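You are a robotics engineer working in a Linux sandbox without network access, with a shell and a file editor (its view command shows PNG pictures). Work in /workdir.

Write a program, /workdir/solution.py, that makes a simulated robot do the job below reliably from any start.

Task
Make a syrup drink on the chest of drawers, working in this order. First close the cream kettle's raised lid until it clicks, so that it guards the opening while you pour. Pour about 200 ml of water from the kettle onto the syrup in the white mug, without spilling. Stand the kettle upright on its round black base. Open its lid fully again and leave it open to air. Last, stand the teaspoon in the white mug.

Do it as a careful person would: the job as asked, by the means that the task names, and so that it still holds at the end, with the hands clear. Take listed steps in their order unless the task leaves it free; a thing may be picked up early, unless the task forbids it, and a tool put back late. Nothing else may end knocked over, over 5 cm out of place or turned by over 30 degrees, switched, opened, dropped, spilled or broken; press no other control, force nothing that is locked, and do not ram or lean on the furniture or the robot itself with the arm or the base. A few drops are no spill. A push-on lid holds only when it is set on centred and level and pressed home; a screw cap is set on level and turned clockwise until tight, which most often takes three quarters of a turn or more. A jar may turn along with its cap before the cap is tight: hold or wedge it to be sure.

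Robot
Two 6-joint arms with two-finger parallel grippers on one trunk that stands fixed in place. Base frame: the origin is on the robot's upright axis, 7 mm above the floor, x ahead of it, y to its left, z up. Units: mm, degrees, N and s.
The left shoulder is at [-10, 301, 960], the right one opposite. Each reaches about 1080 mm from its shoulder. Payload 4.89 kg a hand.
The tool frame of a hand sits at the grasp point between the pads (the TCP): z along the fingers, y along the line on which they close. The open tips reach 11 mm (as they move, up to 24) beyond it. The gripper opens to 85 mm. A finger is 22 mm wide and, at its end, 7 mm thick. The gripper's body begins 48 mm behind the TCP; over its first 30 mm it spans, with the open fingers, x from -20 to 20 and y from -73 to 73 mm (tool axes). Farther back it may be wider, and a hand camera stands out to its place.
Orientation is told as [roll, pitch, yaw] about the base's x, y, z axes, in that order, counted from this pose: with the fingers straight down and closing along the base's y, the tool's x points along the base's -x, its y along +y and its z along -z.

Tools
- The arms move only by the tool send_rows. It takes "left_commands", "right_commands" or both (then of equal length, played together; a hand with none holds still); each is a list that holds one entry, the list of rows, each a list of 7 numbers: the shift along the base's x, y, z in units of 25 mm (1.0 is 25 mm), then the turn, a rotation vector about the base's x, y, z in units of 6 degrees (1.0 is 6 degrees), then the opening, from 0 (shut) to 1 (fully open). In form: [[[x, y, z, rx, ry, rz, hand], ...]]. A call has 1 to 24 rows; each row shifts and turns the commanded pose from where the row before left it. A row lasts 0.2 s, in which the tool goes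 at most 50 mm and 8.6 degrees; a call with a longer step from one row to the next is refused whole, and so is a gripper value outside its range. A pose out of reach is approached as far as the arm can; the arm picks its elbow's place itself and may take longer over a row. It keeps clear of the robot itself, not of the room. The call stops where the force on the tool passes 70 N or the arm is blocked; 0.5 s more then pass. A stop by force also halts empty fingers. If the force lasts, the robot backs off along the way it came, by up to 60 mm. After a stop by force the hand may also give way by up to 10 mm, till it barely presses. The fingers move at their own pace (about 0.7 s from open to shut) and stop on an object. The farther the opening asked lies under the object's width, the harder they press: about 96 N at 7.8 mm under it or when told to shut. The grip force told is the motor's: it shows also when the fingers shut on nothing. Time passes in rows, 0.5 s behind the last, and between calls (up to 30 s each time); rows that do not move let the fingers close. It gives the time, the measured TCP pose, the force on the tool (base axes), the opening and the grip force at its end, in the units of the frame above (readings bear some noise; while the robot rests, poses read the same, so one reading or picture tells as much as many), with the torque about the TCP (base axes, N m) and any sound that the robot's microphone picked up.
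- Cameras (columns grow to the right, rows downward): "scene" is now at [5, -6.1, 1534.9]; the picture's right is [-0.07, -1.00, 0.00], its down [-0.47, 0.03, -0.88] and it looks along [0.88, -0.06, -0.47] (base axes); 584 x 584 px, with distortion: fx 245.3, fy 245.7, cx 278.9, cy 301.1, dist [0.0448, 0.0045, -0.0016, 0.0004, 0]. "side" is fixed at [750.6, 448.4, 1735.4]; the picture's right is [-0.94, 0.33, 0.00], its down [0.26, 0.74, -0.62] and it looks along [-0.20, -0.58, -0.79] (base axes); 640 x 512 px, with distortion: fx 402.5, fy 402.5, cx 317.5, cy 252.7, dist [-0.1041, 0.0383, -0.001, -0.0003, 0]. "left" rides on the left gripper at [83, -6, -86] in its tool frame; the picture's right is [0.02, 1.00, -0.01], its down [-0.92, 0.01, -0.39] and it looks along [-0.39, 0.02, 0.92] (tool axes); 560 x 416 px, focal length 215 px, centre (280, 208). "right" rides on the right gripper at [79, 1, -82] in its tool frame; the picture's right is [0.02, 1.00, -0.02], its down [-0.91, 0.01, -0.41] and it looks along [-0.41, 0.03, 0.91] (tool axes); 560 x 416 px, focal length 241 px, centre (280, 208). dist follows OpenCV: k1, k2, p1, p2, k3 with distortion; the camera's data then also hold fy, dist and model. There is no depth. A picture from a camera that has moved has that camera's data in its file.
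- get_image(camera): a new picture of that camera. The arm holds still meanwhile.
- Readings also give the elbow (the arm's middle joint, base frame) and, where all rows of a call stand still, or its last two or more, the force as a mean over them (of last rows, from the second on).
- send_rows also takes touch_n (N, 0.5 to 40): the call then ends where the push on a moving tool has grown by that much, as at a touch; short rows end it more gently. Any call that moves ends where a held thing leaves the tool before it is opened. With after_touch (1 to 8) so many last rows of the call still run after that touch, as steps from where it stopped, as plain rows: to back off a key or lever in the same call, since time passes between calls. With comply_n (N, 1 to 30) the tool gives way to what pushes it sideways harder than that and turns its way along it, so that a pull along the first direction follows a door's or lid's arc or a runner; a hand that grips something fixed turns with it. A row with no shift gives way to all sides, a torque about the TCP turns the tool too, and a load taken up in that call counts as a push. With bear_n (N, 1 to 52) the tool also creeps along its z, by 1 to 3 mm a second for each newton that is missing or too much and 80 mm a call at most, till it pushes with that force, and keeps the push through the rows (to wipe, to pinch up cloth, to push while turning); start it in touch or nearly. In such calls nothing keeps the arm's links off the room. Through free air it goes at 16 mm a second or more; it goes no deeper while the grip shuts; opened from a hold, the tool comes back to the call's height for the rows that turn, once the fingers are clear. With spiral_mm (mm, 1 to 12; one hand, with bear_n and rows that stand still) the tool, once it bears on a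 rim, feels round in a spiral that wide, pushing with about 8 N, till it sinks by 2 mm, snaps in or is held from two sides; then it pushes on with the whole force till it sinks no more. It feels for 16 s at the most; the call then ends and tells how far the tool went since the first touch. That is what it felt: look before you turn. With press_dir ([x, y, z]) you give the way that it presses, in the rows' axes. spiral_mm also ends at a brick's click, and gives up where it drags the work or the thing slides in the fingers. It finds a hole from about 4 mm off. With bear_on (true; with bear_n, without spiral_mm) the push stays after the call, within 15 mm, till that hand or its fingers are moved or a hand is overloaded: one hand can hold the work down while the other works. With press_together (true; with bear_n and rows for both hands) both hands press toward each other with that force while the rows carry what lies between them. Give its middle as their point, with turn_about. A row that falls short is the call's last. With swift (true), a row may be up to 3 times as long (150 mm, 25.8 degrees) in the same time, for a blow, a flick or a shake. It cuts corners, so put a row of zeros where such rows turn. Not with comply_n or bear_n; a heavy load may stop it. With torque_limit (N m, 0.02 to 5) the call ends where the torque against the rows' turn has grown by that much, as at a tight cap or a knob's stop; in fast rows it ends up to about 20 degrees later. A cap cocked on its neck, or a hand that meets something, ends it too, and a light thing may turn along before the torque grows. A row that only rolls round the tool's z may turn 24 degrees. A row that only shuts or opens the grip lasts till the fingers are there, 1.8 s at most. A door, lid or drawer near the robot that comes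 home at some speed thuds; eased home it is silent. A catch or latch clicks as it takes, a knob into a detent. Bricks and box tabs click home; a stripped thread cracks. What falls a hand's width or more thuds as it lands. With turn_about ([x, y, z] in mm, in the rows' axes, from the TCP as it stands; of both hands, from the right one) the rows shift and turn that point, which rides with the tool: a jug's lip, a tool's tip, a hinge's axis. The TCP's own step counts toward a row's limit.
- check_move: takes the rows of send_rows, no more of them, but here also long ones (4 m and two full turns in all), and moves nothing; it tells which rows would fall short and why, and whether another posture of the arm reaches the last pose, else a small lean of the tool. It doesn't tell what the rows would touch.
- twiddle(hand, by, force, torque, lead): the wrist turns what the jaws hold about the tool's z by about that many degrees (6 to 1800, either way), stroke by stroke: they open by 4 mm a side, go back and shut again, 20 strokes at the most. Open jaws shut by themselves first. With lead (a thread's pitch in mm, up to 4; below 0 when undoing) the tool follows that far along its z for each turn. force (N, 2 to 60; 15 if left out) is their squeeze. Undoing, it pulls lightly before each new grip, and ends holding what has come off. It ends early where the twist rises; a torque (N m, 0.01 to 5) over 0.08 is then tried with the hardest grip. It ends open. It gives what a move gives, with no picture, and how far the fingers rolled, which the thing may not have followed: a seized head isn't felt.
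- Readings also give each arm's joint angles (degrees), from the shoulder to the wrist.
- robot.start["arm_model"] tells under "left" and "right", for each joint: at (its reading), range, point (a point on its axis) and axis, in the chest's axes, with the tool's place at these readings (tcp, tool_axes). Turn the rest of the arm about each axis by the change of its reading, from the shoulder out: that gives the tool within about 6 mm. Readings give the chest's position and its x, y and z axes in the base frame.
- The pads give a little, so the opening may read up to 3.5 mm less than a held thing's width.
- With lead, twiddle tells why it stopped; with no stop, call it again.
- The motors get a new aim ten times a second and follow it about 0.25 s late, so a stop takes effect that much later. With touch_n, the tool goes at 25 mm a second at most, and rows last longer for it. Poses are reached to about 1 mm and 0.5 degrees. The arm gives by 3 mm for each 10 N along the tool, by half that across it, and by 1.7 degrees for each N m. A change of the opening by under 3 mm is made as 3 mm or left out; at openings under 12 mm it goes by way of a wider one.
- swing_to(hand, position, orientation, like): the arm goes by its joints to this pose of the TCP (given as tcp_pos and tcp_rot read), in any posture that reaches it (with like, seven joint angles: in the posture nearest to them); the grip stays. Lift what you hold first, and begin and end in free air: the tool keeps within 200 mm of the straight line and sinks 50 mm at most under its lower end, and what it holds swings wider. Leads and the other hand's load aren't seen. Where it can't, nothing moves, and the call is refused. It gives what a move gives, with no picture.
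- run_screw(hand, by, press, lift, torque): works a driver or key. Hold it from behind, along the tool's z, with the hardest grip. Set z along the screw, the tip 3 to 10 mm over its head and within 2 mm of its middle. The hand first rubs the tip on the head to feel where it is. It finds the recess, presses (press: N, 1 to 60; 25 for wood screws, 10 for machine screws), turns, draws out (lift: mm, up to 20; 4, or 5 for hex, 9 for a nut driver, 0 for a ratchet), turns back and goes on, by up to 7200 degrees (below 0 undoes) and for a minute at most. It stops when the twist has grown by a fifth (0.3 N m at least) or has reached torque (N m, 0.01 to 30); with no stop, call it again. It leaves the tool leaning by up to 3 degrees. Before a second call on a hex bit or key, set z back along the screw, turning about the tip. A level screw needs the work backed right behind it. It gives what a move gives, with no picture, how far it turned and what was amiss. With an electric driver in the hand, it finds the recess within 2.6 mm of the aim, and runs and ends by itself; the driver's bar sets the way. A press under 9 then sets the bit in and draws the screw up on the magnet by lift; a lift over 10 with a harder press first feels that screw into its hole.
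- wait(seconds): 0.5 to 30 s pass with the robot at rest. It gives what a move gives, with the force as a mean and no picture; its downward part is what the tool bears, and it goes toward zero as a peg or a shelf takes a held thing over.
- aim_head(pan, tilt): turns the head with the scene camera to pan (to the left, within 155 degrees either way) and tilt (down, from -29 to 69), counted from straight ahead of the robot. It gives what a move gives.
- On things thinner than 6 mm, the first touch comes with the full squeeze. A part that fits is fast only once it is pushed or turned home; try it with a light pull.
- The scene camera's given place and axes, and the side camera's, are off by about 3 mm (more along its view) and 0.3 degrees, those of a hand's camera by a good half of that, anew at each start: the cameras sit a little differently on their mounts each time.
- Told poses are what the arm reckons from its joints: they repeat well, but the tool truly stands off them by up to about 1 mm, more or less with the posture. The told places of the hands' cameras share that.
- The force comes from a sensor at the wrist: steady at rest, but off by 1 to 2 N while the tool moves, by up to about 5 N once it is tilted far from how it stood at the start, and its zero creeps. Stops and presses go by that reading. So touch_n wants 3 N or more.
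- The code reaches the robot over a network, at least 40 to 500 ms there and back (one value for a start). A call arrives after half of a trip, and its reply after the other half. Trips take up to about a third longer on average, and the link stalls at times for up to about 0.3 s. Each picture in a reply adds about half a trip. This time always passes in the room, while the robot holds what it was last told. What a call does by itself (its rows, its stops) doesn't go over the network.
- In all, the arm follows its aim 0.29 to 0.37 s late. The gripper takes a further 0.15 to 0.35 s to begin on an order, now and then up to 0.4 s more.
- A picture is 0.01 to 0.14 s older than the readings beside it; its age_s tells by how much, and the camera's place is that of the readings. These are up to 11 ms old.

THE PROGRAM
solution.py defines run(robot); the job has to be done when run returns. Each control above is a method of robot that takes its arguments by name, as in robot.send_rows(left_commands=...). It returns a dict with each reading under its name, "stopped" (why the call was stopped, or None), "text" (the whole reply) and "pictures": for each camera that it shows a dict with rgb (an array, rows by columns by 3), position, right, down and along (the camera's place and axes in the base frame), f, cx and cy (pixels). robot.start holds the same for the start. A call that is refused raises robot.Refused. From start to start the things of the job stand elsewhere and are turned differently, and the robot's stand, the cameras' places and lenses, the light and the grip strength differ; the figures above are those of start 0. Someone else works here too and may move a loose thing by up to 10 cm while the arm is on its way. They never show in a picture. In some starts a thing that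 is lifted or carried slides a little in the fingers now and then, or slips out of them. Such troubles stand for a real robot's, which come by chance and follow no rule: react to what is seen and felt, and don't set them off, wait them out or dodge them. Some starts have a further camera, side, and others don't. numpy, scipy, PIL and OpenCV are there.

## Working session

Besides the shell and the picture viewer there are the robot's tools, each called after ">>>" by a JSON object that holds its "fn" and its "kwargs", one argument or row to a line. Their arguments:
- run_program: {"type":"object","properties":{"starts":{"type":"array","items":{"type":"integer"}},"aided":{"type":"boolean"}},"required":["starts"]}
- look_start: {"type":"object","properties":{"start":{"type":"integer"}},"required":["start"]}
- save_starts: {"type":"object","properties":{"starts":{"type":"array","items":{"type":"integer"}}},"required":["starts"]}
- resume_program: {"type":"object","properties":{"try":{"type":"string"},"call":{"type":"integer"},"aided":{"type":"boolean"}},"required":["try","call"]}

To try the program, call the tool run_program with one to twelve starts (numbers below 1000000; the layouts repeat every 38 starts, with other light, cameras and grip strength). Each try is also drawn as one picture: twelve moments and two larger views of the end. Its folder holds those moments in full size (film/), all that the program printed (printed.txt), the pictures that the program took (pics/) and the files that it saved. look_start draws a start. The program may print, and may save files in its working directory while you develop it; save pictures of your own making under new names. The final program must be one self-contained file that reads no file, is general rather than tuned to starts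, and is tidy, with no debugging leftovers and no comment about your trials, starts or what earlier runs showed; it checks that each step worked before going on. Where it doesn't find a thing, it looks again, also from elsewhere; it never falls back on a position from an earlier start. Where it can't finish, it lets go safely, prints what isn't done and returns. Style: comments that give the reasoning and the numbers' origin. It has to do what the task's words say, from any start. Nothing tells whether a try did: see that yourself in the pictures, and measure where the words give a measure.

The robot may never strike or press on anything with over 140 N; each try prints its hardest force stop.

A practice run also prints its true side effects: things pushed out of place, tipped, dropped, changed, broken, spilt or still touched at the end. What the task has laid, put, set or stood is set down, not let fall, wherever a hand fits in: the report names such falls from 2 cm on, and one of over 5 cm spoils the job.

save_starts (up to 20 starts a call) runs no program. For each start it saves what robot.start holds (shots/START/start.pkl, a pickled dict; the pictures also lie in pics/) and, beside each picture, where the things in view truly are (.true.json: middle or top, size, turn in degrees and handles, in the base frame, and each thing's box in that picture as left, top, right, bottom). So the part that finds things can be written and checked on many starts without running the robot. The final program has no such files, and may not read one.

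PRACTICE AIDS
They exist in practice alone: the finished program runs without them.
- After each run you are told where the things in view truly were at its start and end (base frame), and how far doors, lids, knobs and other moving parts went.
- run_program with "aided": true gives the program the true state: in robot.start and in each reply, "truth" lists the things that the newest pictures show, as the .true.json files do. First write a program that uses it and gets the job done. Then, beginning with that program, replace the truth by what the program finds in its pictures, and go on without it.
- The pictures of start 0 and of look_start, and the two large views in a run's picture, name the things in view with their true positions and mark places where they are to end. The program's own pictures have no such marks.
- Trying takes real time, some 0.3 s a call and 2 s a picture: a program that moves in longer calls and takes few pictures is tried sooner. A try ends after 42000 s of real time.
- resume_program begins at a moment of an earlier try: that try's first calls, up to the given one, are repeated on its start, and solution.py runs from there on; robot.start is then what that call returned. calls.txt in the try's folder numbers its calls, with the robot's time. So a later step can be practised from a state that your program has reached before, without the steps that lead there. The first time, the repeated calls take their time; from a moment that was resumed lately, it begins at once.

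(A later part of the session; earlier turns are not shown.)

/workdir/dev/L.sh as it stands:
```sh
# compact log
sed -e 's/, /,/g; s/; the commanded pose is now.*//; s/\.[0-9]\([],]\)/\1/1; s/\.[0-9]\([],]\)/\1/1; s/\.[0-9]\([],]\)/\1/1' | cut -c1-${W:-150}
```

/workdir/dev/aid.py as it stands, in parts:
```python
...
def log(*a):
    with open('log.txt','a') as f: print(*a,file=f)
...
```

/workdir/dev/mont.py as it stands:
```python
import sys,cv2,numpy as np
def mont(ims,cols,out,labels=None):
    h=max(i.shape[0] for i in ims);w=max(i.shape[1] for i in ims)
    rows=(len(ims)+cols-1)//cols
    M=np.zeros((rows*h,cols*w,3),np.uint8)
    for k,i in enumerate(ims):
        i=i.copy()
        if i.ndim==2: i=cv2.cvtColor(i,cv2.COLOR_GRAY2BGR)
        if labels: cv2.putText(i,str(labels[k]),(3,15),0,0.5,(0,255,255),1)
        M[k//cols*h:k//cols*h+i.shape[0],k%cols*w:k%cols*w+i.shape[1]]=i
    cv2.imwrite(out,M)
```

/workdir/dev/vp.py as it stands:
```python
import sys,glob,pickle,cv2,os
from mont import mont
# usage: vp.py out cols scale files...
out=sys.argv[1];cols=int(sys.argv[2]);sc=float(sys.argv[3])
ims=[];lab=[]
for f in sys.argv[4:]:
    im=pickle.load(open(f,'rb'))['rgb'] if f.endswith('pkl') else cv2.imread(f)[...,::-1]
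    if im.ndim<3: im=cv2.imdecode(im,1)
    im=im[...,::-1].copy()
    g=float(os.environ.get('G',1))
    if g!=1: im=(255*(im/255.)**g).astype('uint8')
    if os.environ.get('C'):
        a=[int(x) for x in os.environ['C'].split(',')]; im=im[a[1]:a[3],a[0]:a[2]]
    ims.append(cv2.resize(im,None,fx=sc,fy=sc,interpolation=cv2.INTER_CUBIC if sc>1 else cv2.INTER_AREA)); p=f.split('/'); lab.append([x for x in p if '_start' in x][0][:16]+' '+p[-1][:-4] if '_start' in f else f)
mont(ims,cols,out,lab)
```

>>> {"fn": "run_program", "kwargs": {
  "starts": [261,262,263,264,265,248,247,234,244,237,242,228]
}}

```text
start 261: the program ran to its end; ended at 300 s after 207 calls; force stops 0; side effects: none; picture: runs/018_start261/film.png
truly, at the start (base frame, mm): kettle lid middle [766.0, -227.0, 1086.0], turned to 82.0 degrees (shut 0.0, open 82.0); kettle middle [764.0, -205.0, 925.0], turned -86.0 degrees; mug middle [741.0, -5.0, 857.0], turned 84.0 degrees; kettle base middle [762.0, -173.0, 821.0], turned -86.0 degrees; teaspoon middle [724.0, 327.0, 816.0], turned 174.0 degrees
truly, at the end (base frame, mm): kettle lid middle [765.0, -224.0, 1086.0], turned to 82.0 degrees (shut 0.0, open 82.0); kettle middle [762.0, -202.0, 925.0], turned -84.0 degrees; mug middle [741.0, -5.0, 857.0], turned 84.0 degrees; kettle base middle [762.0, -173.0, 821.0], turned -86.0 degrees; teaspoon middle [739.0, -32.0, 875.0], turned 89.0 degrees
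truly, parts that move: kettle lid turns from 0 (shut) to 82 (open) degrees: 82 at the start, -0 to 82 on the way, 82 at the end; kettle switch turns from 0 (shut) to 14 (open) degrees: 0 at the start, 0 to 0 on the way, 0 at the end; top chest drawer slides from 0 (shut) to 349 (open) mm: 0 at the start, 0 to 0 on the way, 0 at the end; second chest drawer slides from 0 (shut) to 349 (open) mm: 0 at the start, 0 to 0 on the way, 0 at the end
Poured 198 ml.

start 262: the program ran to its end; ended at 268 s after 209 calls; force stops 0; side effects: none; picture: runs/018_start262/film.png
truly, at the start (base frame, mm): kettle lid middle [703.0, -348.0, 1064.0], turned to 82.0 degrees (shut 0.0, open 82.0); kettle middle [704.0, -326.0, 906.0], turned -96.0 degrees; mug middle [643.0, -53.0, 839.0], turned 23.0 degrees; kettle base middle [708.0, -295.0, 803.0], turned -96.0 degrees; teaspoon middle [748.0, 82.0, 799.0], turned 104.0 degrees
truly, at the end (base frame, mm): kettle lid middle [703.0, -345.0, 1064.0], turned to 81.9 degrees (shut 0.0, open 82.0); kettle middle [705.0, -323.0, 906.0], turned -95.0 degrees; mug middle [643.0, -53.0, 839.0], turned 23.0 degrees; kettle base middle [708.0, -295.0, 803.0], turned -96.0 degrees; teaspoon middle [634.0, -65.0, 856.0], turned 149.0 degrees
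truly, parts that move: kettle lid turns from 0 (shut) to 82 (open) degrees: 82 at the start, -0 to 82 on the way, 81.9 at the end; kettle switch turns from 0 (shut) to 14 (open) degrees: 0 at the start, 0 to 0 on the way, 0 at the end; top chest drawer slides from 0 (shut) to 343 (open) mm: 0 at the start, 0 to 0 on the way, 0 at the end; second chest drawer slides from 0 (shut) to 343 (open) mm: 0 at the start, 0 to 0 on the way, 0 at the end
Poured 189 ml.

start 263: the program ran to its end; ended at 292 s after 217 calls; force stops 0; side effects: none; picture: runs/018_start263/film.png
truly, at the start (base frame, mm): kettle lid middle [785.0, -238.0, 1077.0], turned to 82.0 degrees (shut 0.0, open 82.0); kettle middle [784.0, -216.0, 918.0], turned -89.0 degrees; mug middle [814.0, 48.0, 852.0], turned 10.0 degrees; kettle base middle [784.0, -184.0, 816.0], turned -89.0 degrees; teaspoon middle [763.0, 262.0, 811.0], turned 160.0 degrees; kettle switch middle [688.0, -241.0, 842.0], turned to 0.0 degrees (shut 0.0, open 14.0)
truly, at the end (base frame, mm): kettle lid middle [784.0, -237.0, 1077.0], turned to 81.9 degrees (shut 0.0, open 82.0); kettle middle [783.0, -215.0, 918.0], turned -89.0 degrees; mug middle [814.0, 48.0, 852.0], turned 10.0 degrees; kettle base middle [784.0, -184.0, 816.0], turned -89.0 degrees; teaspoon middle [805.0, 28.0, 874.0], turned 121.0 degrees
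truly, parts that move: kettle lid turns from 0 (shut) to 82 (open) degrees: 82 at the start, -0 to 82 on the way, 81.9 at the end; kettle switch turns from 0 (shut) to 14 (open) degrees: 0 at the start, 0 to 0 on the way, 0 at the end; top chest drawer slides from 0 (shut) to 343 (open) mm: 0 at the start, 0 to 0 on the way, 0 at the end; second chest drawer slides from 0 (shut) to 343 (open) mm: 0 at the start, 0 to 0 on the way, 0 at the end
Poured 186 ml.

start 264: the program ran to its end; ended at 265 s after 210 calls; force stops 0; side effects: none; picture: runs/018_start264/film.png
truly, at the start (base frame, mm): kettle lid middle [789.0, -284.0, 1110.0], turned to 82.0 degrees (shut 0.0, open 82.0); kettle middle [790.0, -261.0, 947.0], turned -95.0 degrees; mug middle [792.0, -28.0, 879.0], turned 22.0 degrees; kettle base middle [793.0, -229.0, 842.0], turned -95.0 degrees; teaspoon middle [869.0, 185.0, 838.0], turned -119.0 degrees
truly, at the end (base frame, mm): kettle lid middle [789.0, -279.0, 1110.0], turned to 81.9 degrees (shut 0.0, open 82.0); kettle middle [790.0, -257.0, 947.0], turned -94.0 degrees; mug middle [792.0, -28.0, 879.0], turned 22.0 degrees; kettle base middle [793.0, -229.0, 842.0], turned -95.0 degrees; teaspoon middle [780.0, -43.0, 897.0], turned 144.0 degrees
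truly, parts that move: kettle lid turns from 0 (shut) to 82 (open) degrees: 82 at the start, -0 to 82 on the way, 81.9 at the end; kettle switch turns from 0 (shut) to 14 (open) degrees: 0 at the start, 0 to 0 on the way, 0 at the end; top chest drawer slides from 0 (shut) to 352 (open) mm: 0 at the start, 0 to 0 on the way, 0 at the end; second chest drawer slides from 0 (shut) to 352 (open) mm: 0 at the start, 0 to 0 on the way, 0 at the end
Poured 198 ml.

start 265: the program ran to its end; ended at 275 s after 202 calls; force stops 0; side effects: none; picture: runs/018_start265/film.png
truly, at the start (base frame, mm): kettle lid middle [820.0, -159.0, 1098.0], turned to 82.0 degrees (shut 0.0, open 82.0); kettle middle [818.0, -137.0, 936.0], turned -86.0 degrees; mug middle [871.0, 123.0, 868.0], turned 178.0 degrees; kettle base middle [816.0, -105.0, 832.0], turned -86.0 degrees; teaspoon middle [756.0, 382.0, 827.0], turned 15.0 degrees
truly, at the end (base frame, mm): kettle lid middle [818.0, -159.0, 1098.0], turned to 81.9 degrees (shut 0.0, open 82.0); kettle middle [816.0, -137.0, 936.0], turned -85.0 degrees; mug middle [871.0, 123.0, 868.0], turned 178.0 degrees; kettle base middle [816.0, -105.0, 832.0], turned -86.0 degrees; teaspoon middle [894.0, 114.0, 885.0], turned 122.0 degrees
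truly, parts that move: kettle lid turns from 0 (shut) to 82 (open) degrees: 82 at the start, -0 to 82 on the way, 81.9 at the end; kettle switch turns from 0 (shut) to 14 (open) degrees: 0 at the start, 0 to 0 on the way, 0 at the end; top chest drawer slides from 0 (shut) to 350 (open) mm: 0 at the start, 0 to 0 on the way, 0 at the end; second chest drawer slides from 0 (shut) to 350 (open) mm: 0 at the start, 0 to 0 on the way, 0 at the end
Poured 193 ml.

start 248: the program ran to its end; ended at 186 s after 147 calls; force stops 0; side effects: kettle is still touched; picture: runs/018_start248/film.png
truly, at the start (base frame, mm): kettle lid middle [710.0, -258.0, 1078.0], turned to 82.0 degrees (shut 0.0, open 82.0); kettle middle [711.0, -236.0, 919.0], turned -95.0 degrees; mug middle [752.0, 166.0, 853.0], turned 100.0 degrees; kettle base middle [714.0, -205.0, 817.0], turned -95.0 degrees; teaspoon middle [668.0, 63.0, 813.0], turned -10.0 degrees; tumbler middle [628.0, 217.0, 852.0], turned -53.0 degrees; flask cup middle [853.0, 108.0, 1038.0], turned -114.0 degrees
truly, at the end (base frame, mm): kettle lid middle [700.0, -199.0, 1066.0], turned to -0.0 degrees (shut 0.0, open 82.0); kettle middle [691.0, -233.0, 967.0], turned -90.0 degrees; mug middle [752.0, 166.0, 853.0], turned 100.0 degrees; kettle base middle [714.0, -205.0, 817.0], turned -95.0 degrees; teaspoon middle [668.0, 63.0, 813.0], turned -10.0 degrees; lid middle [856.0, 286.0, 913.0], turned -83.0 degrees; flask cup middle [853.0, 108.0, 1038.0], turned -114.0 degrees; kettle switch middle [589.0, -260.0, 901.0], turned to -0.0 degrees (shut 0.0, open 14.0); vacuum flask middle [853.0, 108.0, 932.0], turned -114.0 degrees; tea tin middle [856.0, 286.0, 862.0], turned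 -83.0 degrees; lid middle [917.0, -320.0, 1016.0], turned -118.0 degrees; tumbler middle [628.0, 217.0, 852.0], turned -53.0 degrees; water bottle middle [917.0, -320.0, 912.0], turned -118.0 degrees; kettle base cord middle [917.0, -122.0, 850.0]; kettle base plug middle [991.0, -105.0, 1026.0], turned -95.0 degrees; top chest drawer middle [703.0, -11.0, 685.0], slid to 0.0 (shut 0.0, open 343.0)
truly, parts that move: kettle lid turns from 0 (shut) to 82 (open) degrees: 82 at the start, -0 to 82 on the way, -0 at the end; kettle switch turns from 0 (shut) to 14 (open) degrees: 0 at the start, 0 to 0 on the way, -0 at the end; top chest drawer slides from 0 (shut) to 343 (open) mm: 0 at the start, 0 to 0 on the way, 0 at the end
Trouble: the kettle was stopped: stopped in row 20 (right hand): the arm was blocked (forearm on something outside); the commanded pose is now the measured one.
Trouble: the kettle was stopped: stopped in row 4 (right hand): the arm was blocked (forearm on something outside); the commanded pose is now the measured one.
Trouble: the kettle was stopped: stopped in row 2 (right hand): the arm was blocked (forearm on something outside); the commanded pose is now the measured one.
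Trouble: the kettle was stopped: stopped in row 2 (right hand): the arm was blocked (forearm on something outside); the commanded pose is now the measured one.
Trouble: the kettle was stopped: stopped in row 2 (right hand): the arm was blocked (forearm on something outside); the commanded pose is now the measured one.
Trouble: the kettle was stopped: stopped in row 2 (right hand): the arm was blocked (forearm on something outside); the commanded pose is now the measured one.
Trouble: the kettle was stopped: stopped in row 2 (right hand): the arm was blocked (forearm on something outside); the commanded pose is now the measured one.
Not done: pour the water, stand the kettle on its base, open the lid, stand the spoon in the mug (it failed 7 times).
Trouble: the kettle was stopped: stopped in row 2 (right hand): the arm was blocked (forearm on something outside); the commanded pose is now the measured one.
Trouble: the kettle was stopped: stopped in row 2 (right hand): the arm was blocked (forearm on something outside); the commanded pose is now the measured one.
Trouble: the kettle was stopped: stopped in row 2 (right hand): the arm was blocked (forearm on something outside); the commanded pose is now the measured one.
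Trouble: the kettle was stopped: stopped in row 2 (right hand): the arm was blocked (forearm on something outside); the commanded pose is now the measured one.
Trouble: the kettle was stopped: stopped in row 2 (right hand): the arm was blocked (forearm on something outside); the commanded pose is now the measured one.
Trouble: the kettle was stopped: stopped in row 2 (right hand): the arm was blocked (forearm on something outside); the commanded pose is now the measured one.
Trouble: the kettle was stopped: stopped in row 2 (right hand): the arm was blocked (forearm on something outside); the commanded pose is now the measured one.
Not done: take the hands clear (it failed 7 times).

start 247: the program ran to its end; ended at 406 s after 239 calls; force stops 0; side effects: none; picture: runs/018_start247/film.png
truly, at the start (base frame, mm): kettle lid middle [796.0, -147.0, 1100.0], turned to 82.0 degrees (shut 0.0, open 82.0); kettle middle [793.0, -125.0, 939.0], turned -83.0 degrees; mug middle [793.0, 162.0, 871.0], turned 117.0 degrees; kettle base middle [789.0, -93.0, 835.0], turned -83.0 degrees; teaspoon middle [777.0, 308.0, 830.0], turned 6.0 degrees
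truly, at the end (base frame, mm): kettle lid middle [796.0, -143.0, 1100.0], turned to 81.9 degrees (shut 0.0, open 82.0); kettle middle [792.0, -121.0, 939.0], turned -82.0 degrees; mug middle [793.0, 162.0, 871.0], turned 117.0 degrees; kettle base middle [789.0, -93.0, 835.0], turned -83.0 degrees; teaspoon middle [805.0, 138.0, 889.0], turned 104.0 degrees
truly, parts that move: kettle lid turns from 0 (shut) to 82 (open) degrees: 82 at the start, -0 to 82 on the way, 81.9 at the end; kettle switch turns from 0 (shut) to 14 (open) degrees: 0 at the start, 0 to 0 on the way, 0 at the end; top chest drawer slides from 0 (shut) to 349 (open) mm: 0 at the start, 0 to 0 on the way, 0 at the end; second chest drawer slides from 0 (shut) to 349 (open) mm: 0 at the start, 0 to 0 on the way, 0 at the end
Poured 192 ml.
Trouble: the lid is not fully open.

start 234: the program ran to its end; ended at 291 s after 210 calls; force stops 0; side effects: none; picture: runs/018_start234/film.png
truly, at the start (base frame, mm): kettle lid middle [728.0, -212.0, 1073.0], turned to 82.0 degrees (shut 0.0, open 82.0); kettle middle [727.0, -190.0, 914.0], turned -89.0 degrees; mug middle [753.0, 114.0, 848.0], turned -104.0 degrees; kettle base middle [726.0, -158.0, 812.0], turned -89.0 degrees; teaspoon middle [588.0, 382.0, 808.0], turned -20.0 degrees
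truly, at the end (base frame, mm): kettle lid middle [730.0, -208.0, 1073.0], turned to 81.9 degrees (shut 0.0, open 82.0); kettle middle [728.0, -186.0, 914.0], turned -85.0 degrees; mug middle [753.0, 114.0, 848.0], turned -104.0 degrees; kettle base middle [726.0, -158.0, 812.0], turned -89.0 degrees; teaspoon middle [765.0, 136.0, 865.0], turned -164.0 degrees
truly, parts that move: kettle lid turns from 0 (shut) to 82 (open) degrees: 82 at the start, -0 to 82 on the way, 81.9 at the end; kettle switch turns from 0 (shut) to 14 (open) degrees: 0 at the start, 0 to 0 on the way, 0 at the end; top chest drawer slides from 0 (shut) to 343 (open) mm: 0 at the start, 0 to 0 on the way, 0 at the end
Poured 195 ml.

start 244: the program ran to its end; ended at 288 s after 214 calls; force stops 0; side effects: none; picture: runs/018_start244/film.png
truly, at the start (base frame, mm): kettle lid middle [772.0, -183.0, 1043.0], turned to 82.0 degrees (shut 0.0, open 82.0); kettle middle [771.0, -161.0, 888.0], turned -89.0 degrees; mug middle [715.0, 41.0, 823.0], turned 175.0 degrees; kettle base middle [770.0, -130.0, 787.0], turned -89.0 degrees; teaspoon middle [735.0, 362.0, 783.0], turned 72.0 degrees
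truly, at the end (base frame, mm): kettle lid middle [772.0, -180.0, 1043.0], turned to 81.9 degrees (shut 0.0, open 82.0); kettle middle [771.0, -159.0, 888.0], turned -89.0 degrees; mug middle [715.0, 41.0, 823.0], turned 175.0 degrees; kettle base middle [770.0, -131.0, 787.0], turned -89.0 degrees; teaspoon middle [741.0, 38.0, 839.0], turned 167.0 degrees
truly, parts that move: kettle lid turns from 0 (shut) to 82 (open) degrees: 82 at the start, -0 to 82 on the way, 81.9 at the end; kettle switch turns from 0 (shut) to 14 (open) degrees: 0 at the start, 0 to 0 on the way, 0 at the end; top chest drawer slides from 0 (shut) to 336 (open) mm: 0 at the start, 0 to 0 on the way, 0 at the end; second chest drawer slides from 0 (shut) to 336 (open) mm: 0 at the start, 0 to 0 on the way, 0 at the end
Poured 200 ml.

start 237: the program ran to its end; ended at 362 s after 295 calls; force stops 0; side effects: kettle tipped; kettle on the floor; spilled 197 ml or g; kettle was dropped, not set down; something was spilt; picture: runs/018_start237/film.png
truly, at the start (base frame, mm): kettle lid middle [794.0, -151.0, 1082.0], turned to 82.0 degrees (shut 0.0, open 82.0); kettle middle [791.0, -129.0, 924.0], turned -85.0 degrees; mug middle [813.0, 117.0, 857.0], turned 131.0 degrees; kettle base middle [789.0, -97.0, 821.0], turned -85.0 degrees; teaspoon middle [797.0, 319.0, 817.0], turned 63.0 degrees
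truly, at the end (base frame, mm): kettle lid middle [321.0, -478.0, 65.0], turned to -0.0 degrees (shut 0.0, open 82.0); kettle middle [385.0, -397.0, 85.0], turned -14.0 degrees; mug middle [813.0, 117.0, 857.0], turned 131.0 degrees; kettle base middle [789.0, -98.0, 821.0], turned -85.0 degrees; teaspoon middle [797.0, 319.0, 817.0], turned 63.0 degrees
truly, parts that move: kettle lid turns from 0 (shut) to 82 (open) degrees: 82 at the start, -0 to 82 on the way, -0 at the end; kettle switch turns from 0 (shut) to 14 (open) degrees: 0 at the start, 0 to 0 on the way, -0 at the end; top chest drawer slides from 0 (shut) to 343 (open) mm: 0 at the start, 0 to 0 on the way, 0 at the end
Poured 192 ml.
Trouble: the catch did not open.
Trouble: the catch did not open.
Trouble: the lid is not fully open.
Not done: open the lid, stand the spoon in the mug (no upright kettle was found).

start 242: the program ran to its end; ended at 326 s after 245 calls; force stops 0; side effects: none; picture: runs/018_start242/film.png
truly, at the start (base frame, mm): kettle lid middle [792.0, -190.0, 1055.0], turned to 82.0 degrees (shut 0.0, open 82.0); kettle middle [791.0, -169.0, 901.0], turned -88.0 degrees; mug middle [743.0, 47.0, 836.0], turned -23.0 degrees; kettle base middle [789.0, -138.0, 800.0], turned -88.0 degrees; teaspoon middle [787.0, 323.0, 796.0], turned -121.0 degrees
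truly, at the end (base frame, mm): kettle lid middle [791.0, -186.0, 1056.0], turned to 82.0 degrees (shut 0.0, open 82.0); kettle middle [790.0, -165.0, 901.0], turned -87.0 degrees; mug middle [743.0, 47.0, 836.0], turned -23.0 degrees; kettle base middle [789.0, -138.0, 800.0], turned -88.0 degrees; teaspoon middle [734.0, 58.0, 852.0], turned -147.0 degrees
truly, parts that move: kettle lid turns from 0 (shut) to 82 (open) degrees: 82 at the start, -0 to 82 on the way, 82 at the end; kettle switch turns from 0 (shut) to 14 (open) degrees: 0 at the start, 0 to 0 on the way, 0 at the end; top chest drawer slides from 0 (shut) to 336 (open) mm: 0 at the start, 0 to 0 on the way, 0 at the end; second chest drawer slides from 0 (shut) to 336 (open) mm: 0 at the start, 0 to 0 on the way, 0 at the end
Poured 199 ml.
Trouble: the spoon was moved.

start 228: the program ran to its end; ended at 331 s after 233 calls; force stops 0; side effects: none; picture: runs/018_start228/film.png
truly, at the start (base frame, mm): kettle lid middle [755.0, -349.0, 1036.0], turned to 82.0 degrees (shut 0.0, open 82.0); kettle middle [757.0, -328.0, 881.0], turned -97.0 degrees; mug middle [827.0, -72.0, 817.0], turned 98.0 degrees; kettle base middle [760.0, -297.0, 782.0], turned -97.0 degrees; teaspoon middle [830.0, 129.0, 778.0], turned -89.0 degrees
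truly, at the end (base frame, mm): kettle lid middle [754.0, -345.0, 1036.0], turned to 81.9 degrees (shut 0.0, open 82.0); kettle middle [756.0, -323.0, 882.0], turned -96.0 degrees; mug middle [827.0, -72.0, 817.0], turned 98.0 degrees; kettle base middle [760.0, -297.0, 782.0], turned -97.0 degrees; teaspoon middle [839.0, -83.0, 835.0], turned 174.0 degrees
truly, parts that move: kettle lid turns from 0 (shut) to 82 (open) degrees: 82 at the start, -0 to 82 on the way, 81.9 at the end; kettle switch turns from 0 (shut) to 14 (open) degrees: 0 at the start, 0 to 0 on the way, 0 at the end; top chest drawer slides from 0 (shut) to 334 (open) mm: 0 at the start, 0 to 0 on the way, 0 at the end; second chest drawer slides from 0 (shut) to 334 (open) mm: 0 at the start, 0 to 0 on the way, 0 at the end
Poured 193 ml.
```

```bash
cd /workdir; grep -n "== open_lid" -A200 runs/018_start237/log.txt | W=130 sh dev/L.sh | cut -d- -f2- | head -190
```

```text
145:== open_lid
  #168 177.1 r [729,-89,1072] F [0.6,-1.6,0.8] g 50.4 0
take 0.93 [-0.8 -1.   0]
  #172 179.1 r [777,-85,1060] F [1.6,-1.8,-0.2] g 50.4 0
  #173 180.8 r [777,-85,1060] F [1.54,-2.12,-0.13] g 23.7 30
rests [25,20,25,4,20,23,23,23,23,13,21,22,12,23,4]
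  #174 185.7 l [764,28,1071] F [0.8,0.4,-2.0] g 0.0 17
  #175 187.3 l [769,-18,1045] F [0.9,0.3,-2.5] g 0.0 18
  #176 188.4 l [768,-18,1039] F [1.1,-0.5,3.4] g 0.0 18
pull 0.0 5.9 0.0 -2.6
  #177 189.2 l [768,-18,1039] F [0.9,-1.2,7.4] g 0.0 17
  #177 189.2 r [777,-85,1060] F [2.0,-1.0,-5.4] g 23.7 30
pull 5.4 9.9 0.1 -2.5
  #178 190.1 l [768,-18,1039] F [2.1,-0.5,7.7] g 0.0 18
  #178 190.1 r [777,-85,1060] F [-1.1,-2.3,-11.5] g 23.7 30
pull 11.5 10.2 0.2 -2.5
  #179 191.0 l [769,-18,1039] F [2.4,0.6,12.8] g 0.0 18
  #179 191.0 r [778,-85,1060] F [-0.5,-2.2,-20.4] g 23.7 30
pull 20.4 15.3 0.2 -2.5
  #180 191.8 l [769,-18,1039] F [1.8,-1.0,17.9] g 0.0 18
  #180 191.8 r [778,-85,1061] F [0.2,-0.8,-22.9] g 23.7 30
pull 22.9 20.4 0.6 -2.4
  #181 192.7 l [768,-18,1039] F [2.2,1.2,22.1] g 0.0 17
  #181 192.7 r [778,-85,1061] F [-0.9,-2.1,-26.0] g 23.7 30
pull 26.0 24.6 0.9 -2.4
  #182 193.6 l [768,-18,1039] F [2.5,0.2,26.7] g 0.0 17
  #182 193.6 r [778,-84,1062] F [-0.8,-1.2,-29.3] g 23.7 29
pull 29.3 29.2 2.3 -2.4
  #183 194.4 l [768,-18,1039] F [3.6,-2.8,28.4] g 0.0 17
  #183 194.4 r [777,-84,1064] F [-2.0,1.9,-30.6] g 23.7 30
pull 30.6 30.9 3.5 -2.3
  #184 195.4 l [768,-18,1039] F [4.2,-2.1,30.3] g 0.0 17
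  #184 195.4 r [777,-83,1066] F [-2.6,1.2,-28.9] g 23.7 30
pull 28.9 32.8 5.7 -2.1
  #186 196.6 r [778,-83,1066] F [-1.8,-1.4,-17.7] g 23.7 30
  #187 197.6 l [769,-18,1045] F [1.0,-0.2,-2.4] g 0.0 18
  #188 199.1 l [765,28,1072] F [1.1,-0.4,-2.2] g 0.0 18
  #189 200.1 r [778,-91,1070] F [1.2,-2.0,-11.3] g 23.7 29
freed 11.3
  #190 201.2 r [777,-85,1062] F [1.6,-2.7,-4.7] g 23.9 30
  #191 203.5 r [777,-85,1062] F [1.21,-1.69,-1.18] g 47.6 0
  #192 204.9 r [730,-89,1072] F [2.0,-1.2,0.2] g 47.6 0
  #193 209.2 l [420,378,1280] F [0.3,-0.1,-0.6] g 85.3 0
  #194 213.2 r [399,-379,1279] F [-0.6,0.7,-0.6] g 85.3 0
  #199 220.1 l [706,163,1215] F [-0.1,0.4,-0.4] g 85.3 0
  #201 223.8 r [705,-94,1213] F [-0.7,-0.4,0.6] g 85.3 0
  #203 226.4 r [635,-164,1119] F [0.7,-0.8,0.3] g 85.3 0
  #205 230.7 r [741,-200,1105] F [-0.4,-1.3,-0.6] g 50.4 0
lid 0.0 -0.01
194:== open_lid
  #207 235.5 r [732,-90,1072] F [1.2,-0.8,0.6] g 50.4 0
take 0.94 [-1.9  0.   0]
  #211 237.6 r [778,-85,1060] F [-0.3,-1.7,0.4] g 50.4 0
  #212 239.2 r [778,-85,1060] F [0.1,-1.6,0.37] g 23.7 30
rests [24,19,24,3,20,23,23,23,22,13,21,21,12,22,3]
  #213 243.9 l [765,27,1072] F [0.6,0.0,-2.1] g 0.0 24
  #214 245.6 l [770,-19,1046] F [0.6,0.1,-2.3] g 0.0 24
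  #215 246.6 l [769,-19,1039] F [0.1,0.3,3.1] g 0.0 24
pull -0.1 5.4 0.0 -2.8
  #216 247.5 l [769,-19,1039] F [0.8,0.6,7.2] g 0.0 24
  #216 247.5 r [778,-86,1060] F [0.0,-3.0,-4.4] g 23.7 30
pull 4.4 9.5 0.1 -2.8
  #217 248.3 l [770,-19,1039] F [0.8,1.5,7.6] g 0.0 23
  #217 248.3 r [778,-86,1060] F [-0.5,-3.6,-10.8] g 23.7 30
pull 10.8 9.9 0.2 -2.7
  #218 249.2 l [770,-18,1039] F [2.5,-1.5,11.7] g 0.0 24
  #218 249.2 r [779,-86,1060] F [-1.2,-1.0,-19.6] g 23.7 30
pull 19.6 14.0 0.3 -2.7
  #219 250.1 l [770,-18,1039] F [4.2,0.0,18.6] g 0.0 24
  #219 250.1 r [779,-86,1060] F [-2.4,-1.8,-20.4] g 23.7 29
pull 20.4 20.9 0.5 -2.6
  #220 250.9 l [770,-18,1039] F [4.4,0.7,20.5] g 0.0 24
  #220 250.9 r [779,-85,1061] F [-3.2,-1.1,-24.9] g 23.7 30
pull 24.9 22.8 0.8 -2.6
  #221 251.8 l [770,-18,1039] F [3.9,0.8,24.5] g 0.0 24
  #221 251.8 r [779,-85,1061] F [-2.7,-1.4,-28.0] g 23.7 30
pull 28.0 26.8 1.3 -2.5
  #222 252.6 l [769,-18,1039] F [3.9,-0.5,28.2] g 0.0 25
  #222 252.6 r [778,-84,1063] F [-1.8,-0.6,-28.6] g 23.7 30
pull 28.6 30.5 3.1 -2.5
  #223 253.5 l [770,-19,1039] F [4.6,-2.4,28.4] g 0.0 24
  #223 253.5 r [779,-84,1064] F [-3.5,1.3,-29.4] g 23.7 30
pull 29.4 30.7 4.1 -2.4
  #225 254.7 r [779,-84,1064] F [-1.1,-1.2,-14.9] g 23.7 30
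  #226 256.0 l [769,-19,1045] F [0.7,-0.2,-2.5] g 0.0 24
  #227 257.5 l [765,27,1071] F [0.6,-0.6,-2.3] g 0.0 24
  #228 258.6 r [779,-90,1068] F [2.4,-2.1,-7.3] g 23.7 30
freed 7.3
  #229 259.6 r [778,-85,1061] F [2.7,-1.5,-0.8] g 23.7 30
  #230 261.3 r [778,-85,1060] F [1.33,-1.55,0.11] g 47.6 0
  #231 262.7 r [732,-89,1071] F [1.4,-1.8,0.2] g 47.6 0
  #232 267.0 l [420,377,1281] F [0.1,0.3,-0.6] g 84.8 0
  #233 271.0 r [399,-381,1279] F [-0.6,-0.1,-0.3] g 85.3 0
  #238 278.1 l [706,162,1216] F [-0.4,0.4,-0.5] g 84.8 0
  #240 281.8 r [706,-95,1213] F [-0.6,0.2,0.5] g 85.3 0
  #242 284.3 r [636,-165,1119] F [1.6,-1.1,0.2] g 85.3 0
  #244 288.6 r [742,-201,1104] F [0.1,-1.6,-1.7] g 50.4 0
lid 0.0 -0.01
243:== open_lid
  #246 293.5 r [732,-90,1070] F [0.5,-2.1,0.0] g 50.4 0
take 0.94 [-1.7  0.2  0]
  #250 295.6 r [779,-86,1059] F [1.3,-1.4,0.2] g 50.4 0
  #251 297.2 r [779,-86,1059] F [0.97,-1.08,0.41] g 23.7 30
rests [24,20,24,3,20,22,23,23,22,12,20,21,11,22,3]
  #252 301.9 l [765,25,1071] F [0.6,0.3,-1.4] g 0.0 23
  #253 303.6 l [770,-20,1045] F [1.1,0.0,-1.9] g 0.0 23
  #254 304.6 l [770,-21,1039] F [0.3,0.7,3.1] g 0.0 23
pull 0.4 5.0 -0.1 -3.1
  #255 305.5 l [769,-20,1039] F [1.8,-0.2,9.9] g 0.0 23
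  #255 305.5 r [779,-86,1059] F [-0.2,0.3,-4.5] g 23.7 30
pull 4.8 11.8 0.0 -3.1
  #256 306.4 l [770,-20,1039] F [2.0,-0.4,9.9] g 0.0 23
  #256 306.4 r [779,-86,1059] F [-0.4,0.6,-12.4] g 23.7 30
pull 12.7 11.8 0.1 -3.1
  #257 307.2 l [771,-20,1039] F [3.1,1.1,12.0] g 0.0 23
  #257 307.2 r [780,-86,1059] F [-2.1,-1.9,-20.3] g 23.7 30
pull 20.6 13.9 0.3 -2.9
  #258 308.1 l [770,-20,1039] F [2.8,0.1,17.3] g 0.0 23
  #258 308.1 r [780,-86,1059] F [-1.6,-0.9,-22.1] g 23.7 30
pull 22.4 19.2 0.6 -2.8
  #259 308.9 l [770,-20,1039] F [2.6,1.1,23.2] g 0.0 23
  #259 308.9 r [780,-86,1060] F [-1.8,-1.9,-25.2] g 23.7 30
pull 25.5 25.1 0.7 -2.8
  #260 309.8 l [770,-20,1039] F [2.5,-1.5,25.4] g 0.0 23
  #260 309.8 r [779,-86,1060] F [-1.5,0.5,-28.5] g 23.7 29
pull 28.8 27.3 1.1 -2.8
  #261 310.7 l [770,-20,1039] F [3.4,-2.2,29.5] g 0.0 23
  #261 310.7 r [779,-85,1062] F [-2.2,1.1,-29.8] g 23.7 30
pull 30.1 31.4 2.7 -2.7
  #262 311.6 l [770,-20,1039] F [4.5,-2.3,29.8] g 0.0 23
  #262 311.6 r [779,-85,1063] F [-3.1,1.0,-29.4] g 23.7 30
pull 29.7 31.7 4.6 -2.6
  #264 312.7 r [779,-84,1063] F [-2.3,0.0,-13.7] g 23.7 30
  #265 313.8 l [770,-21,1045] F [0.9,-0.2,-2.1] g 0.0 23
  #266 315.2 l [766,25,1071] F [0.7,-0.5,-2.0] g 0.0 23
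  #267 316.3 r [779,-92,1067] F [1.0,-1.8,-5.4] g 23.7 30
freed 5.7
  #268 321.2 l [671,185,1211] F [0.3,-0.1,-0.2] g 85.3 0
  #270 324.7 r [787,-177,1104] F [0.7,-1.2,-11.1] g 11.6 29
  #271 327.8 r [788,-188,1100] F [0.8,-1.6,-11.5] g 11.2 30
  #272 329.2 r [788,-188,1099] F [0.7,-1.66,-12.3] g 49.1 5
  #273 330.7 r [743,-205,1100] F [0.3,-1.5,-12.1] g 49.1 5
  #274 331.6 r [742,-201,1102] F [0.7,-2.3,-12.0] g 49.1 6
lid 0.0 -0.01
  #276 334.8 l [420,378,1281] F [0.0,0.2,-0.6] g 85.3 0
  #277 339.6 r [399,-380,1279] F [-0.8,0.2,0.0] g 85.3 0 heard: thud,thud,thud,click
  #282 344.9 l [500,297,1281] F [-0.1,0.5,-0.5] g 85.3 0
  #283 346.4 r [479,-299,1279] F [-0.7,0.0,0.4] g 85.3 0
  #288 352.3 l [360,438,1281] F [0.1,0.0,-0.1] g 85.3 0
  #289 354.4 r [339,-439,1279] F [-1.1,0.3,0.1] g 85.3 0
== clear_hands
  #294 360.2 r [400,-379,1279] F [0.0,0.2,0.1] g 85.3 0
  #295 361.6 l [420,377,1281] F [0.2,0.6,-0.3] g 85.3 0
```

```bash
cd /workdir && grep "== pour" -A32 runs/018_start248/log.txt | W=170 sh dev/L.sh | head -45; grep -n -B8 -m1 blocked runs/018_start248/log.txt | W=220 sh dev/L.sh; tail -1 runs/018_start248/log.txt
```

```text
== pour
handle 70.5 (-70,10)
  #42 60.9 l [644,92,1205] F [-0.9,0.1,0.0] g 85.1 0
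  #43 64.3 r [621,-350,970] F [0.5,-0.5,-3.8] g 50.4 0
take 0.88 [ 0.6 -0.7  0]
  #47 67.5 r [701,-329,954] F [0.5,0.3,-3.6] g 50.4 0
  #48 69.2 r [701,-329,954] F [0.37,1.66,-3.39] g 22.8 38
hold 0.9 [-2.  -2.2  2] None
  #52 71.0 r [702,-329,956] F [0.0,1.2,-13.2] g 22.8 39
  #53 71.9 r [702,-329,960] F [1.1,0.1,-14.7] g 22.8 39
  #54 72.9 r [702,-329,964] F [1.3,0.0,-16.5] g 22.8 39
  #55 73.9 r [702,-329,968] F [0.6,-0.1,-16.4] g 23.2 39
  #56 75.3 r [702,-329,976] F [0.7,0.1,-16.7] g 24.8 39
  #57 76.7 r [702,-329,982] F [0.8,-0.5,-17.7] g 26.5 39
  #58 77.7 r [702,-329,981] F [0.7,0.4,-17.5] g 27.6 39
  #59 79.5 r [702,-329,982] F [0.9,0.0,-18.3] g 28.3 39
hold 0.86 [-11.    4.5 -18] None
watch 39
  #63 87.3 l [767,249,1044] F [0.6,0.1,0.4] g 85.1 0
level 8.6 10.7 0.87 0.38
poured 0
WEIGH 18.36 0.11
  #68 95.6 r [670,-188,1033] F [-0.4,-0.9,-17.9] g 28.8 39
level 23.9 11.4 0.87 0.36
  #70 98.6 r [647,-32,1049] F [-0.3,-0.3,-16.7] g 23.7 39
level 29.3 11.6 0.87 0.38
hold 0.78 [ 15.7 -12.4  -7] None
  #75 105.0 r [657,-17,1060] F [-0.5,-1.2,-18.2] g 22.8 39
level 48.1 11.6 0.87 0.35
hold 0.87 [ 1.6 -4.5 -4] None
  #79 108.1 r [661,-6,1055] F [-0.6,-0.8,-17.3] g 22.8 39
level 55.0 11.8 0.84 0.33
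hold 0.83 [ 0.5 -0.5 -0] None
109-  #127 148.9 r [697,53,1097] F [-1.28,-0.83,-14.72] g 22.8 39
110-  #128 150.1 r [697,53,1097] F [-1.26,-0.84,-14.72] g 22.8 39
111-ran 22 [0. 1. 1.]
112-  #129 151.5 r [688,36,1087] F [-0.4,-0.8,-15.1] g 22.8 38
113-level 73.7 63.9 0.85 0.69
114-poured 202
115-hold 0.83 [ 2.  -0.2 -0] None
116-  #133 155.2 r [648,-32,1055] F [0.1,-0.6,-15.2] g 22.8 39
117:  #134 161.0 r [698,-330,1006] F [1.9,0.9,-16.4] g 24.8 39 the right forearm leant on something,up to 77 N hardest press of base,trunk or arm so far: 76 N stopped in row 20 (right hand): the arm was blocked (forearm 
  #147 185.9 r [690.5, -321.3, 1014.6] F [1.5, 0.5, -16.4] g 27.1 38 the right forearm leant on something, up to 61 N hardest press of base, trunk or arm so far: 77 N stopped in row 2 (right hand): the arm was blocked (forearm on something outside); the com
```

```bash
cd /workdir && sed -n '/== close_lid/,/== pour/p' runs/018_start237/log.txt | W=100 sh dev/L.sh | tail -9; ls runs/018_start248/*.pkl | tail -3; tail -22 runs/018_start248/calls.txt | cut -c1-200 | head -12; cd dev; G=0.7 python3 vp.py /tmp/a.png 3 0.9 ../runs/018_start237/p{170,185,263,275}_*.pkl ../runs/018_start248/film/1[01]*
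```

```text
  #41 53.8 r [777,-86,1059] F [6.5,4.3,47.5] g 23.7 30
  #42 54.8 r [777,-86,1058] F [7.1,4.5,50.6] g 23.7 30
  #43 55.7 r [776,-86,1058] F [7.8,4.6,54.6] g 23.7 30
  #44 56.5 r [776,-85,1057] F [5.0,5.3,56.2] g 23.7 30
  #45 57.4 r [776,-85,1056] F [4.9,5.1,58.1] g 23.7 30 heard: click
  #46 59.3 r [776,-85,1056] F [0.0,-0.6,6.5] g 23.7 30
  #47 61.6 r [776,-85,1056] F [1.64,-0.94,1.22] g 47.6 0
  #48 63.0 r [730,-88,1063] F [2.2,-1.4,-0.1] g 47.6 0
== pour
runs/018_start248/p130_left_pour.pkl
runs/018_start248/p131_left_pour.pkl
runs/018_start248/p132_right_pour.pkl
126 147.7 s wait
127 148.9 s wait
128 150.1 s wait
129 151.5 s send_rows
130 151.7 s get_image
131 152.0 s get_image
132 152.2 s get_image
133 155.2 s send_rows
134 161.0 s send_rows
135 162.6 s send_rows
136 164.6 s send_rows
137 166.5 s send_rows
```

View /tmp/a.png

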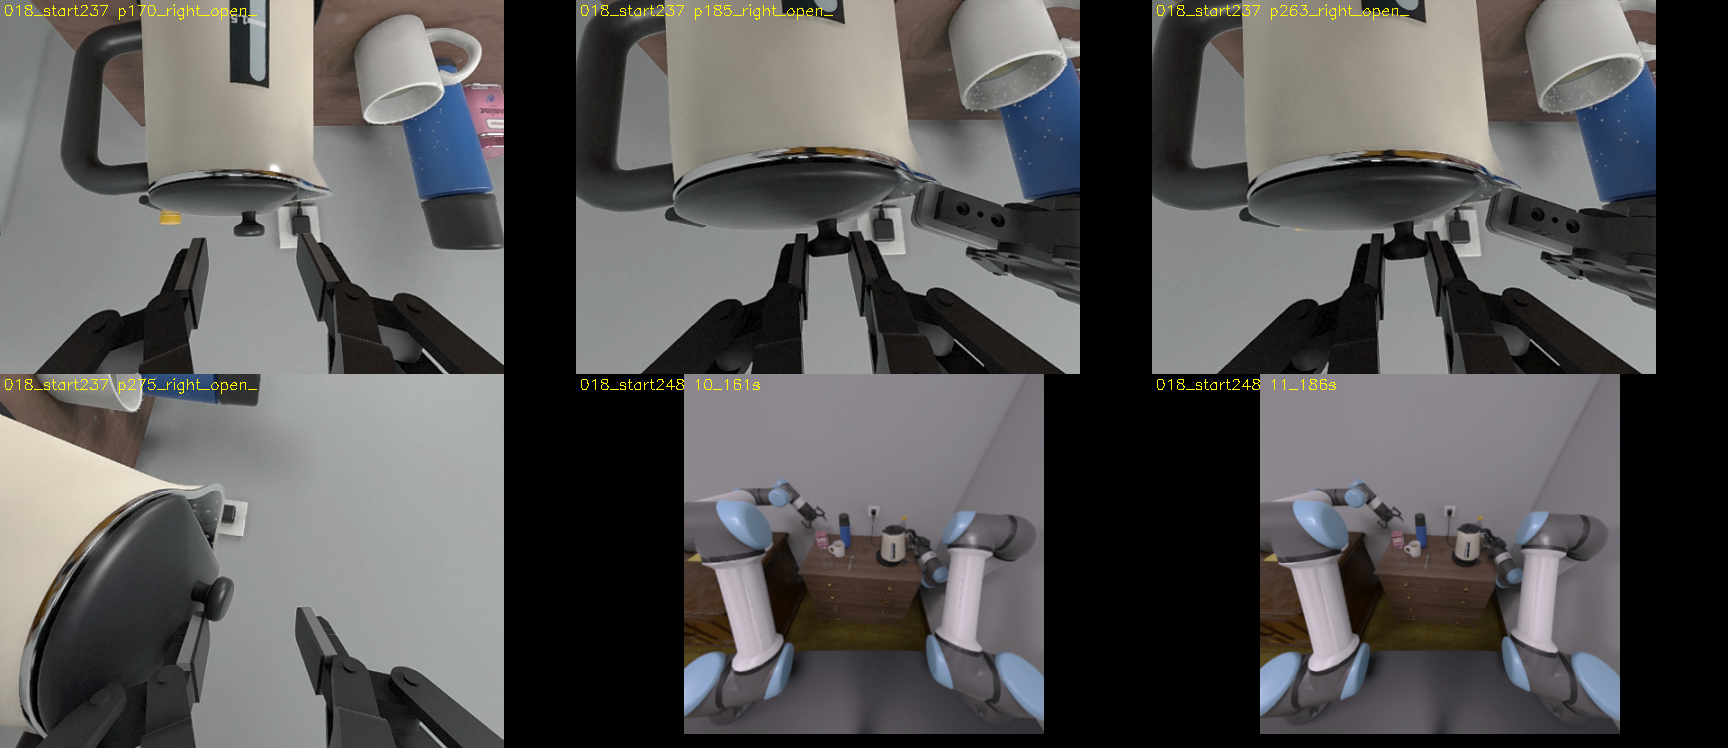

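```bash
cd /workdir && cat > /tmp/c.py <<'E'
import glob,re
for f in sorted(glob.glob('/workdir/runs/01[678]_*/log.txt')):
    s=open(f).read()
    try:
        c=s.split('== close_lid')[1].split('== pour')[0]
        cl=max(float(x) for x in re.findall(r'F \[[^\]]*, (-?[\d.]+)\] g',c)); g=max(int(x) for x in re.findall(r' g [\d.]+ (\d+)',c))
        o=s.split('== open_lid')[1]; p=[tuple(map(float,l.split()[1:])) for l in o.split('\n') if l.startswith('pull')]
        print(f[14:26],'grip',g,'close',round(cl),'open',round(max(x[0] for x in p)),[(round(x[0]),x[2]) for x in p[-3:]],re.findall(r'freed (-?\d+)',o))
    except Exception as e: pass
E
python3 /tmp/c.py; sed -n '/^poured 202/,$p' runs/018_start248/log.txt | W=75 sh dev/L.sh | head -8; grep '^hold' runs/018_start248/log.txt | tr '\n' ' '; grep -A45 '== open_lid' runs/018_start247/log.txt | grep -v '^pull' | W=75 sh dev/L.sh | sed -n '/freed/,/^lid/p' | head -12
```

```text
016_start157 grip 97 close 27 open 20 [(19, 0.5), (20, 0.5), (13, 5.8)] ['-1']
016_start161 grip 97 close 34 open 20 [(16, 0.3), (20, 0.3), (9, 8.2)] ['-1']
016_start162 grip 30 close 17 open 14 [(6, 0.0), (14, 0.2), (8, 5.8)] ['-2']
016_start164 grip 91 close 28 open 12 [(4, 0.1), (12, 0.3), (12, 4.2)] ['-1']
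016_start166 grip 47 close 17 open 10 [(5, 0.1), (10, 1.4), (8, 4.7)] ['-1']
016_start167 grip 85 close 23 open 11 [(8, 0.0), (11, 0.2), (11, 5.4)] ['1']
016_start168 grip 81 close 40 open 26 [(24, 0.4), (26, 0.3), (12, 9.8)] ['0']
016_start169 grip 34 close 9 open 11 [(6, 0.3), (11, 1.7), (10, 4.2)] ['-2']
016_start170 grip 42 close 22 open 15 [(14, 0.2), (15, 2.2), (10, 6.4)] ['-2']
016_start172 grip 56 close 18 open 12 [(10, 2.0), (11, 3.4), (12, 5.3)] ['1']
017_start164 grip 91 close 30 open 15 [(13, 0.3), (11, 4.0), (15, 4.3)] ['0']
017_start167 grip 85 close 29 open 14 [(9, 0.1), (14, 0.2), (13, 5.0)] ['0']
017_start171 grip 93 close 26 open 11 [(6, 0.1), (11, 0.3), (9, 4.6)] ['2']
017_start174 grip 74 close 34 open 24 [(22, 0.5), (24, 0.5), (14, 9.5)] ['-0']
017_start176 grip 25 close 28 open 29 [(25, 0.6), (29, 0.7), (7, 5.8)] ['-3']
017_start178 grip 48 close 24 open 13 [(13, 0.1), (7, 3.8), (9, 5.6)] ['-3']
017_start179 grip 70 close 19 open 10 [(6, 0.1), (10, 0.5), (9, 4.1)] ['1']
017_start180 grip 35 close 17 open 14 [(6, 0.1), (14, 0.3), (7, 6.5)] ['-4']
017_start181 grip 76 close 39 open 30 [(24, 0.2), (30, 0.5), (11, 9.5)] ['-6']
017_start182 grip 33 close 10 open 6 [(0, 0.0), (6, 0.1), (3, 5.0)] ['-3']
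017_start183 grip 57 close 16 open 13 [(13, 0.2), (9, 1.9), (6, 9.2)] ['-6']
017_start184 grip 22 close 19 open 14 [(6, 0.1), (14, 0.3), (6, 8.2)] ['-4']
018_start228 grip 88 close 22 open 14 [(14, 0.2), (5, 3.1), (8, 6.5)] ['-5']
018_start234 grip 43 close 26 open 19 [(19, 0.4), (19, 0.4), (6, 10.4)] ['-7']
018_start237 grip 31 close 58 open 31 [(29, 2.3), (31, 3.5), (29, 5.7)] ['11']
018_start242 grip 38 close 20 open 13 [(6, 0.1), (13, 0.2), (9, 6.2)] ['-2']
018_start244 grip 94 close 28 open 14 [(12, 0.0), (12, 3.6), (14, 4.4)] ['2']
018_start247 grip 69 close 29 open 16 [(15, 0.2), (16, 1.8), (14, 6.8)] ['-1']
018_start261 grip 29 close 20 open 8 [(6, 0.2), (8, 2.1), (7, 5.6)] ['-3']
018_start262 grip 96 close 24 open 10 [(6, 0.2), (9, 0.3), (10, 4.4)] ['0']
018_start263 grip 58 close 20 open 12 [(6, 0.1), (12, 0.7), (10, 4.1)] ['0']
018_start264 grip 57 close 12 open 11 [(8, 1.4), (10, 3.3), (11, 5.3)] ['-3']
018_start265 grip 74 close 23 open 14 [(10, 3.1), (13, 3.6), (14, 5.3)] ['2']
poured 202
hold 0.83 [ 2.  -0.2 -0] None
  #133 155.2 r [648,-32,1055] F [0.1,-0.6,-15.2] g 22.8 39
  #134 161.0 r [698,-330,1006] F [1.9,0.9,-16.4] g 24.8 39 the right forear
  #135 162.6 r [699,-330,999] F [1.2,0.3,-16.4] g 25.5 39 the right forearm
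  #136 164.6 r [696,-330,1011] F [0.7,0.6,-16.5] g 25.5 39 the right forear
  #137 166.5 r [696,-329,1013] F [1.3,0.1,-17.1] g 26.0 39 the right forear
  #138 168.6 r [695,-328,1013] F [1.6,-0.1,-16.2] g 26.5 39 the right forea
hold 0.9 [-2.  -2.2  2.8] None hold 0.86 [-11.    4.5 -18.4] None hold 0.78 [ 15.7 -12.4  -7.2] None hold 0.87 [ 1.6 -4.5 -4.8] None hold 0.83 [ 0.5 -0.5 -0.3] None hold 0.81 [-0.3  0.8  0.9] None hold 0.82 [ 0.2 -0.4  0.4] None hold 0.8 [ 0.3  0.3 -0.3] None hold 0.83 [-1.2  1.5  0.4] None hold 0.84 [ 0.1 -1.5 -0.5] None hold 0.82 [ 0.1  0.1 -0.7] None hold 0.83 [-0.6 -0.2  0.2] None hold 0.83 [ 2.  -0.2 -0.3] None freed -1.8000000000000003
  #170 258.8 l [661,191,1223] F [0.3,0.3,0.4] g 85.1 0
  #172 263.4 r [789,-172,1124] F [-1.6,-0.1,-3.2] g 23.2 69
  #173 266.6 r [790,-185,1121] F [0.4,-3.1,3.7] g 23.2 69
  #174 268.9 r [790,-185,1121] F [-0.28,0.02,0.94] g 46.8 0
  #175 270.8 r [746,-201,1122] F [0.3,-0.5,0.9] g 47.3 0
  #176 272.7 r [745,-198,1124] F [0.1,-0.8,0.6] g 50.1 0
lid 76.5 0.82
```

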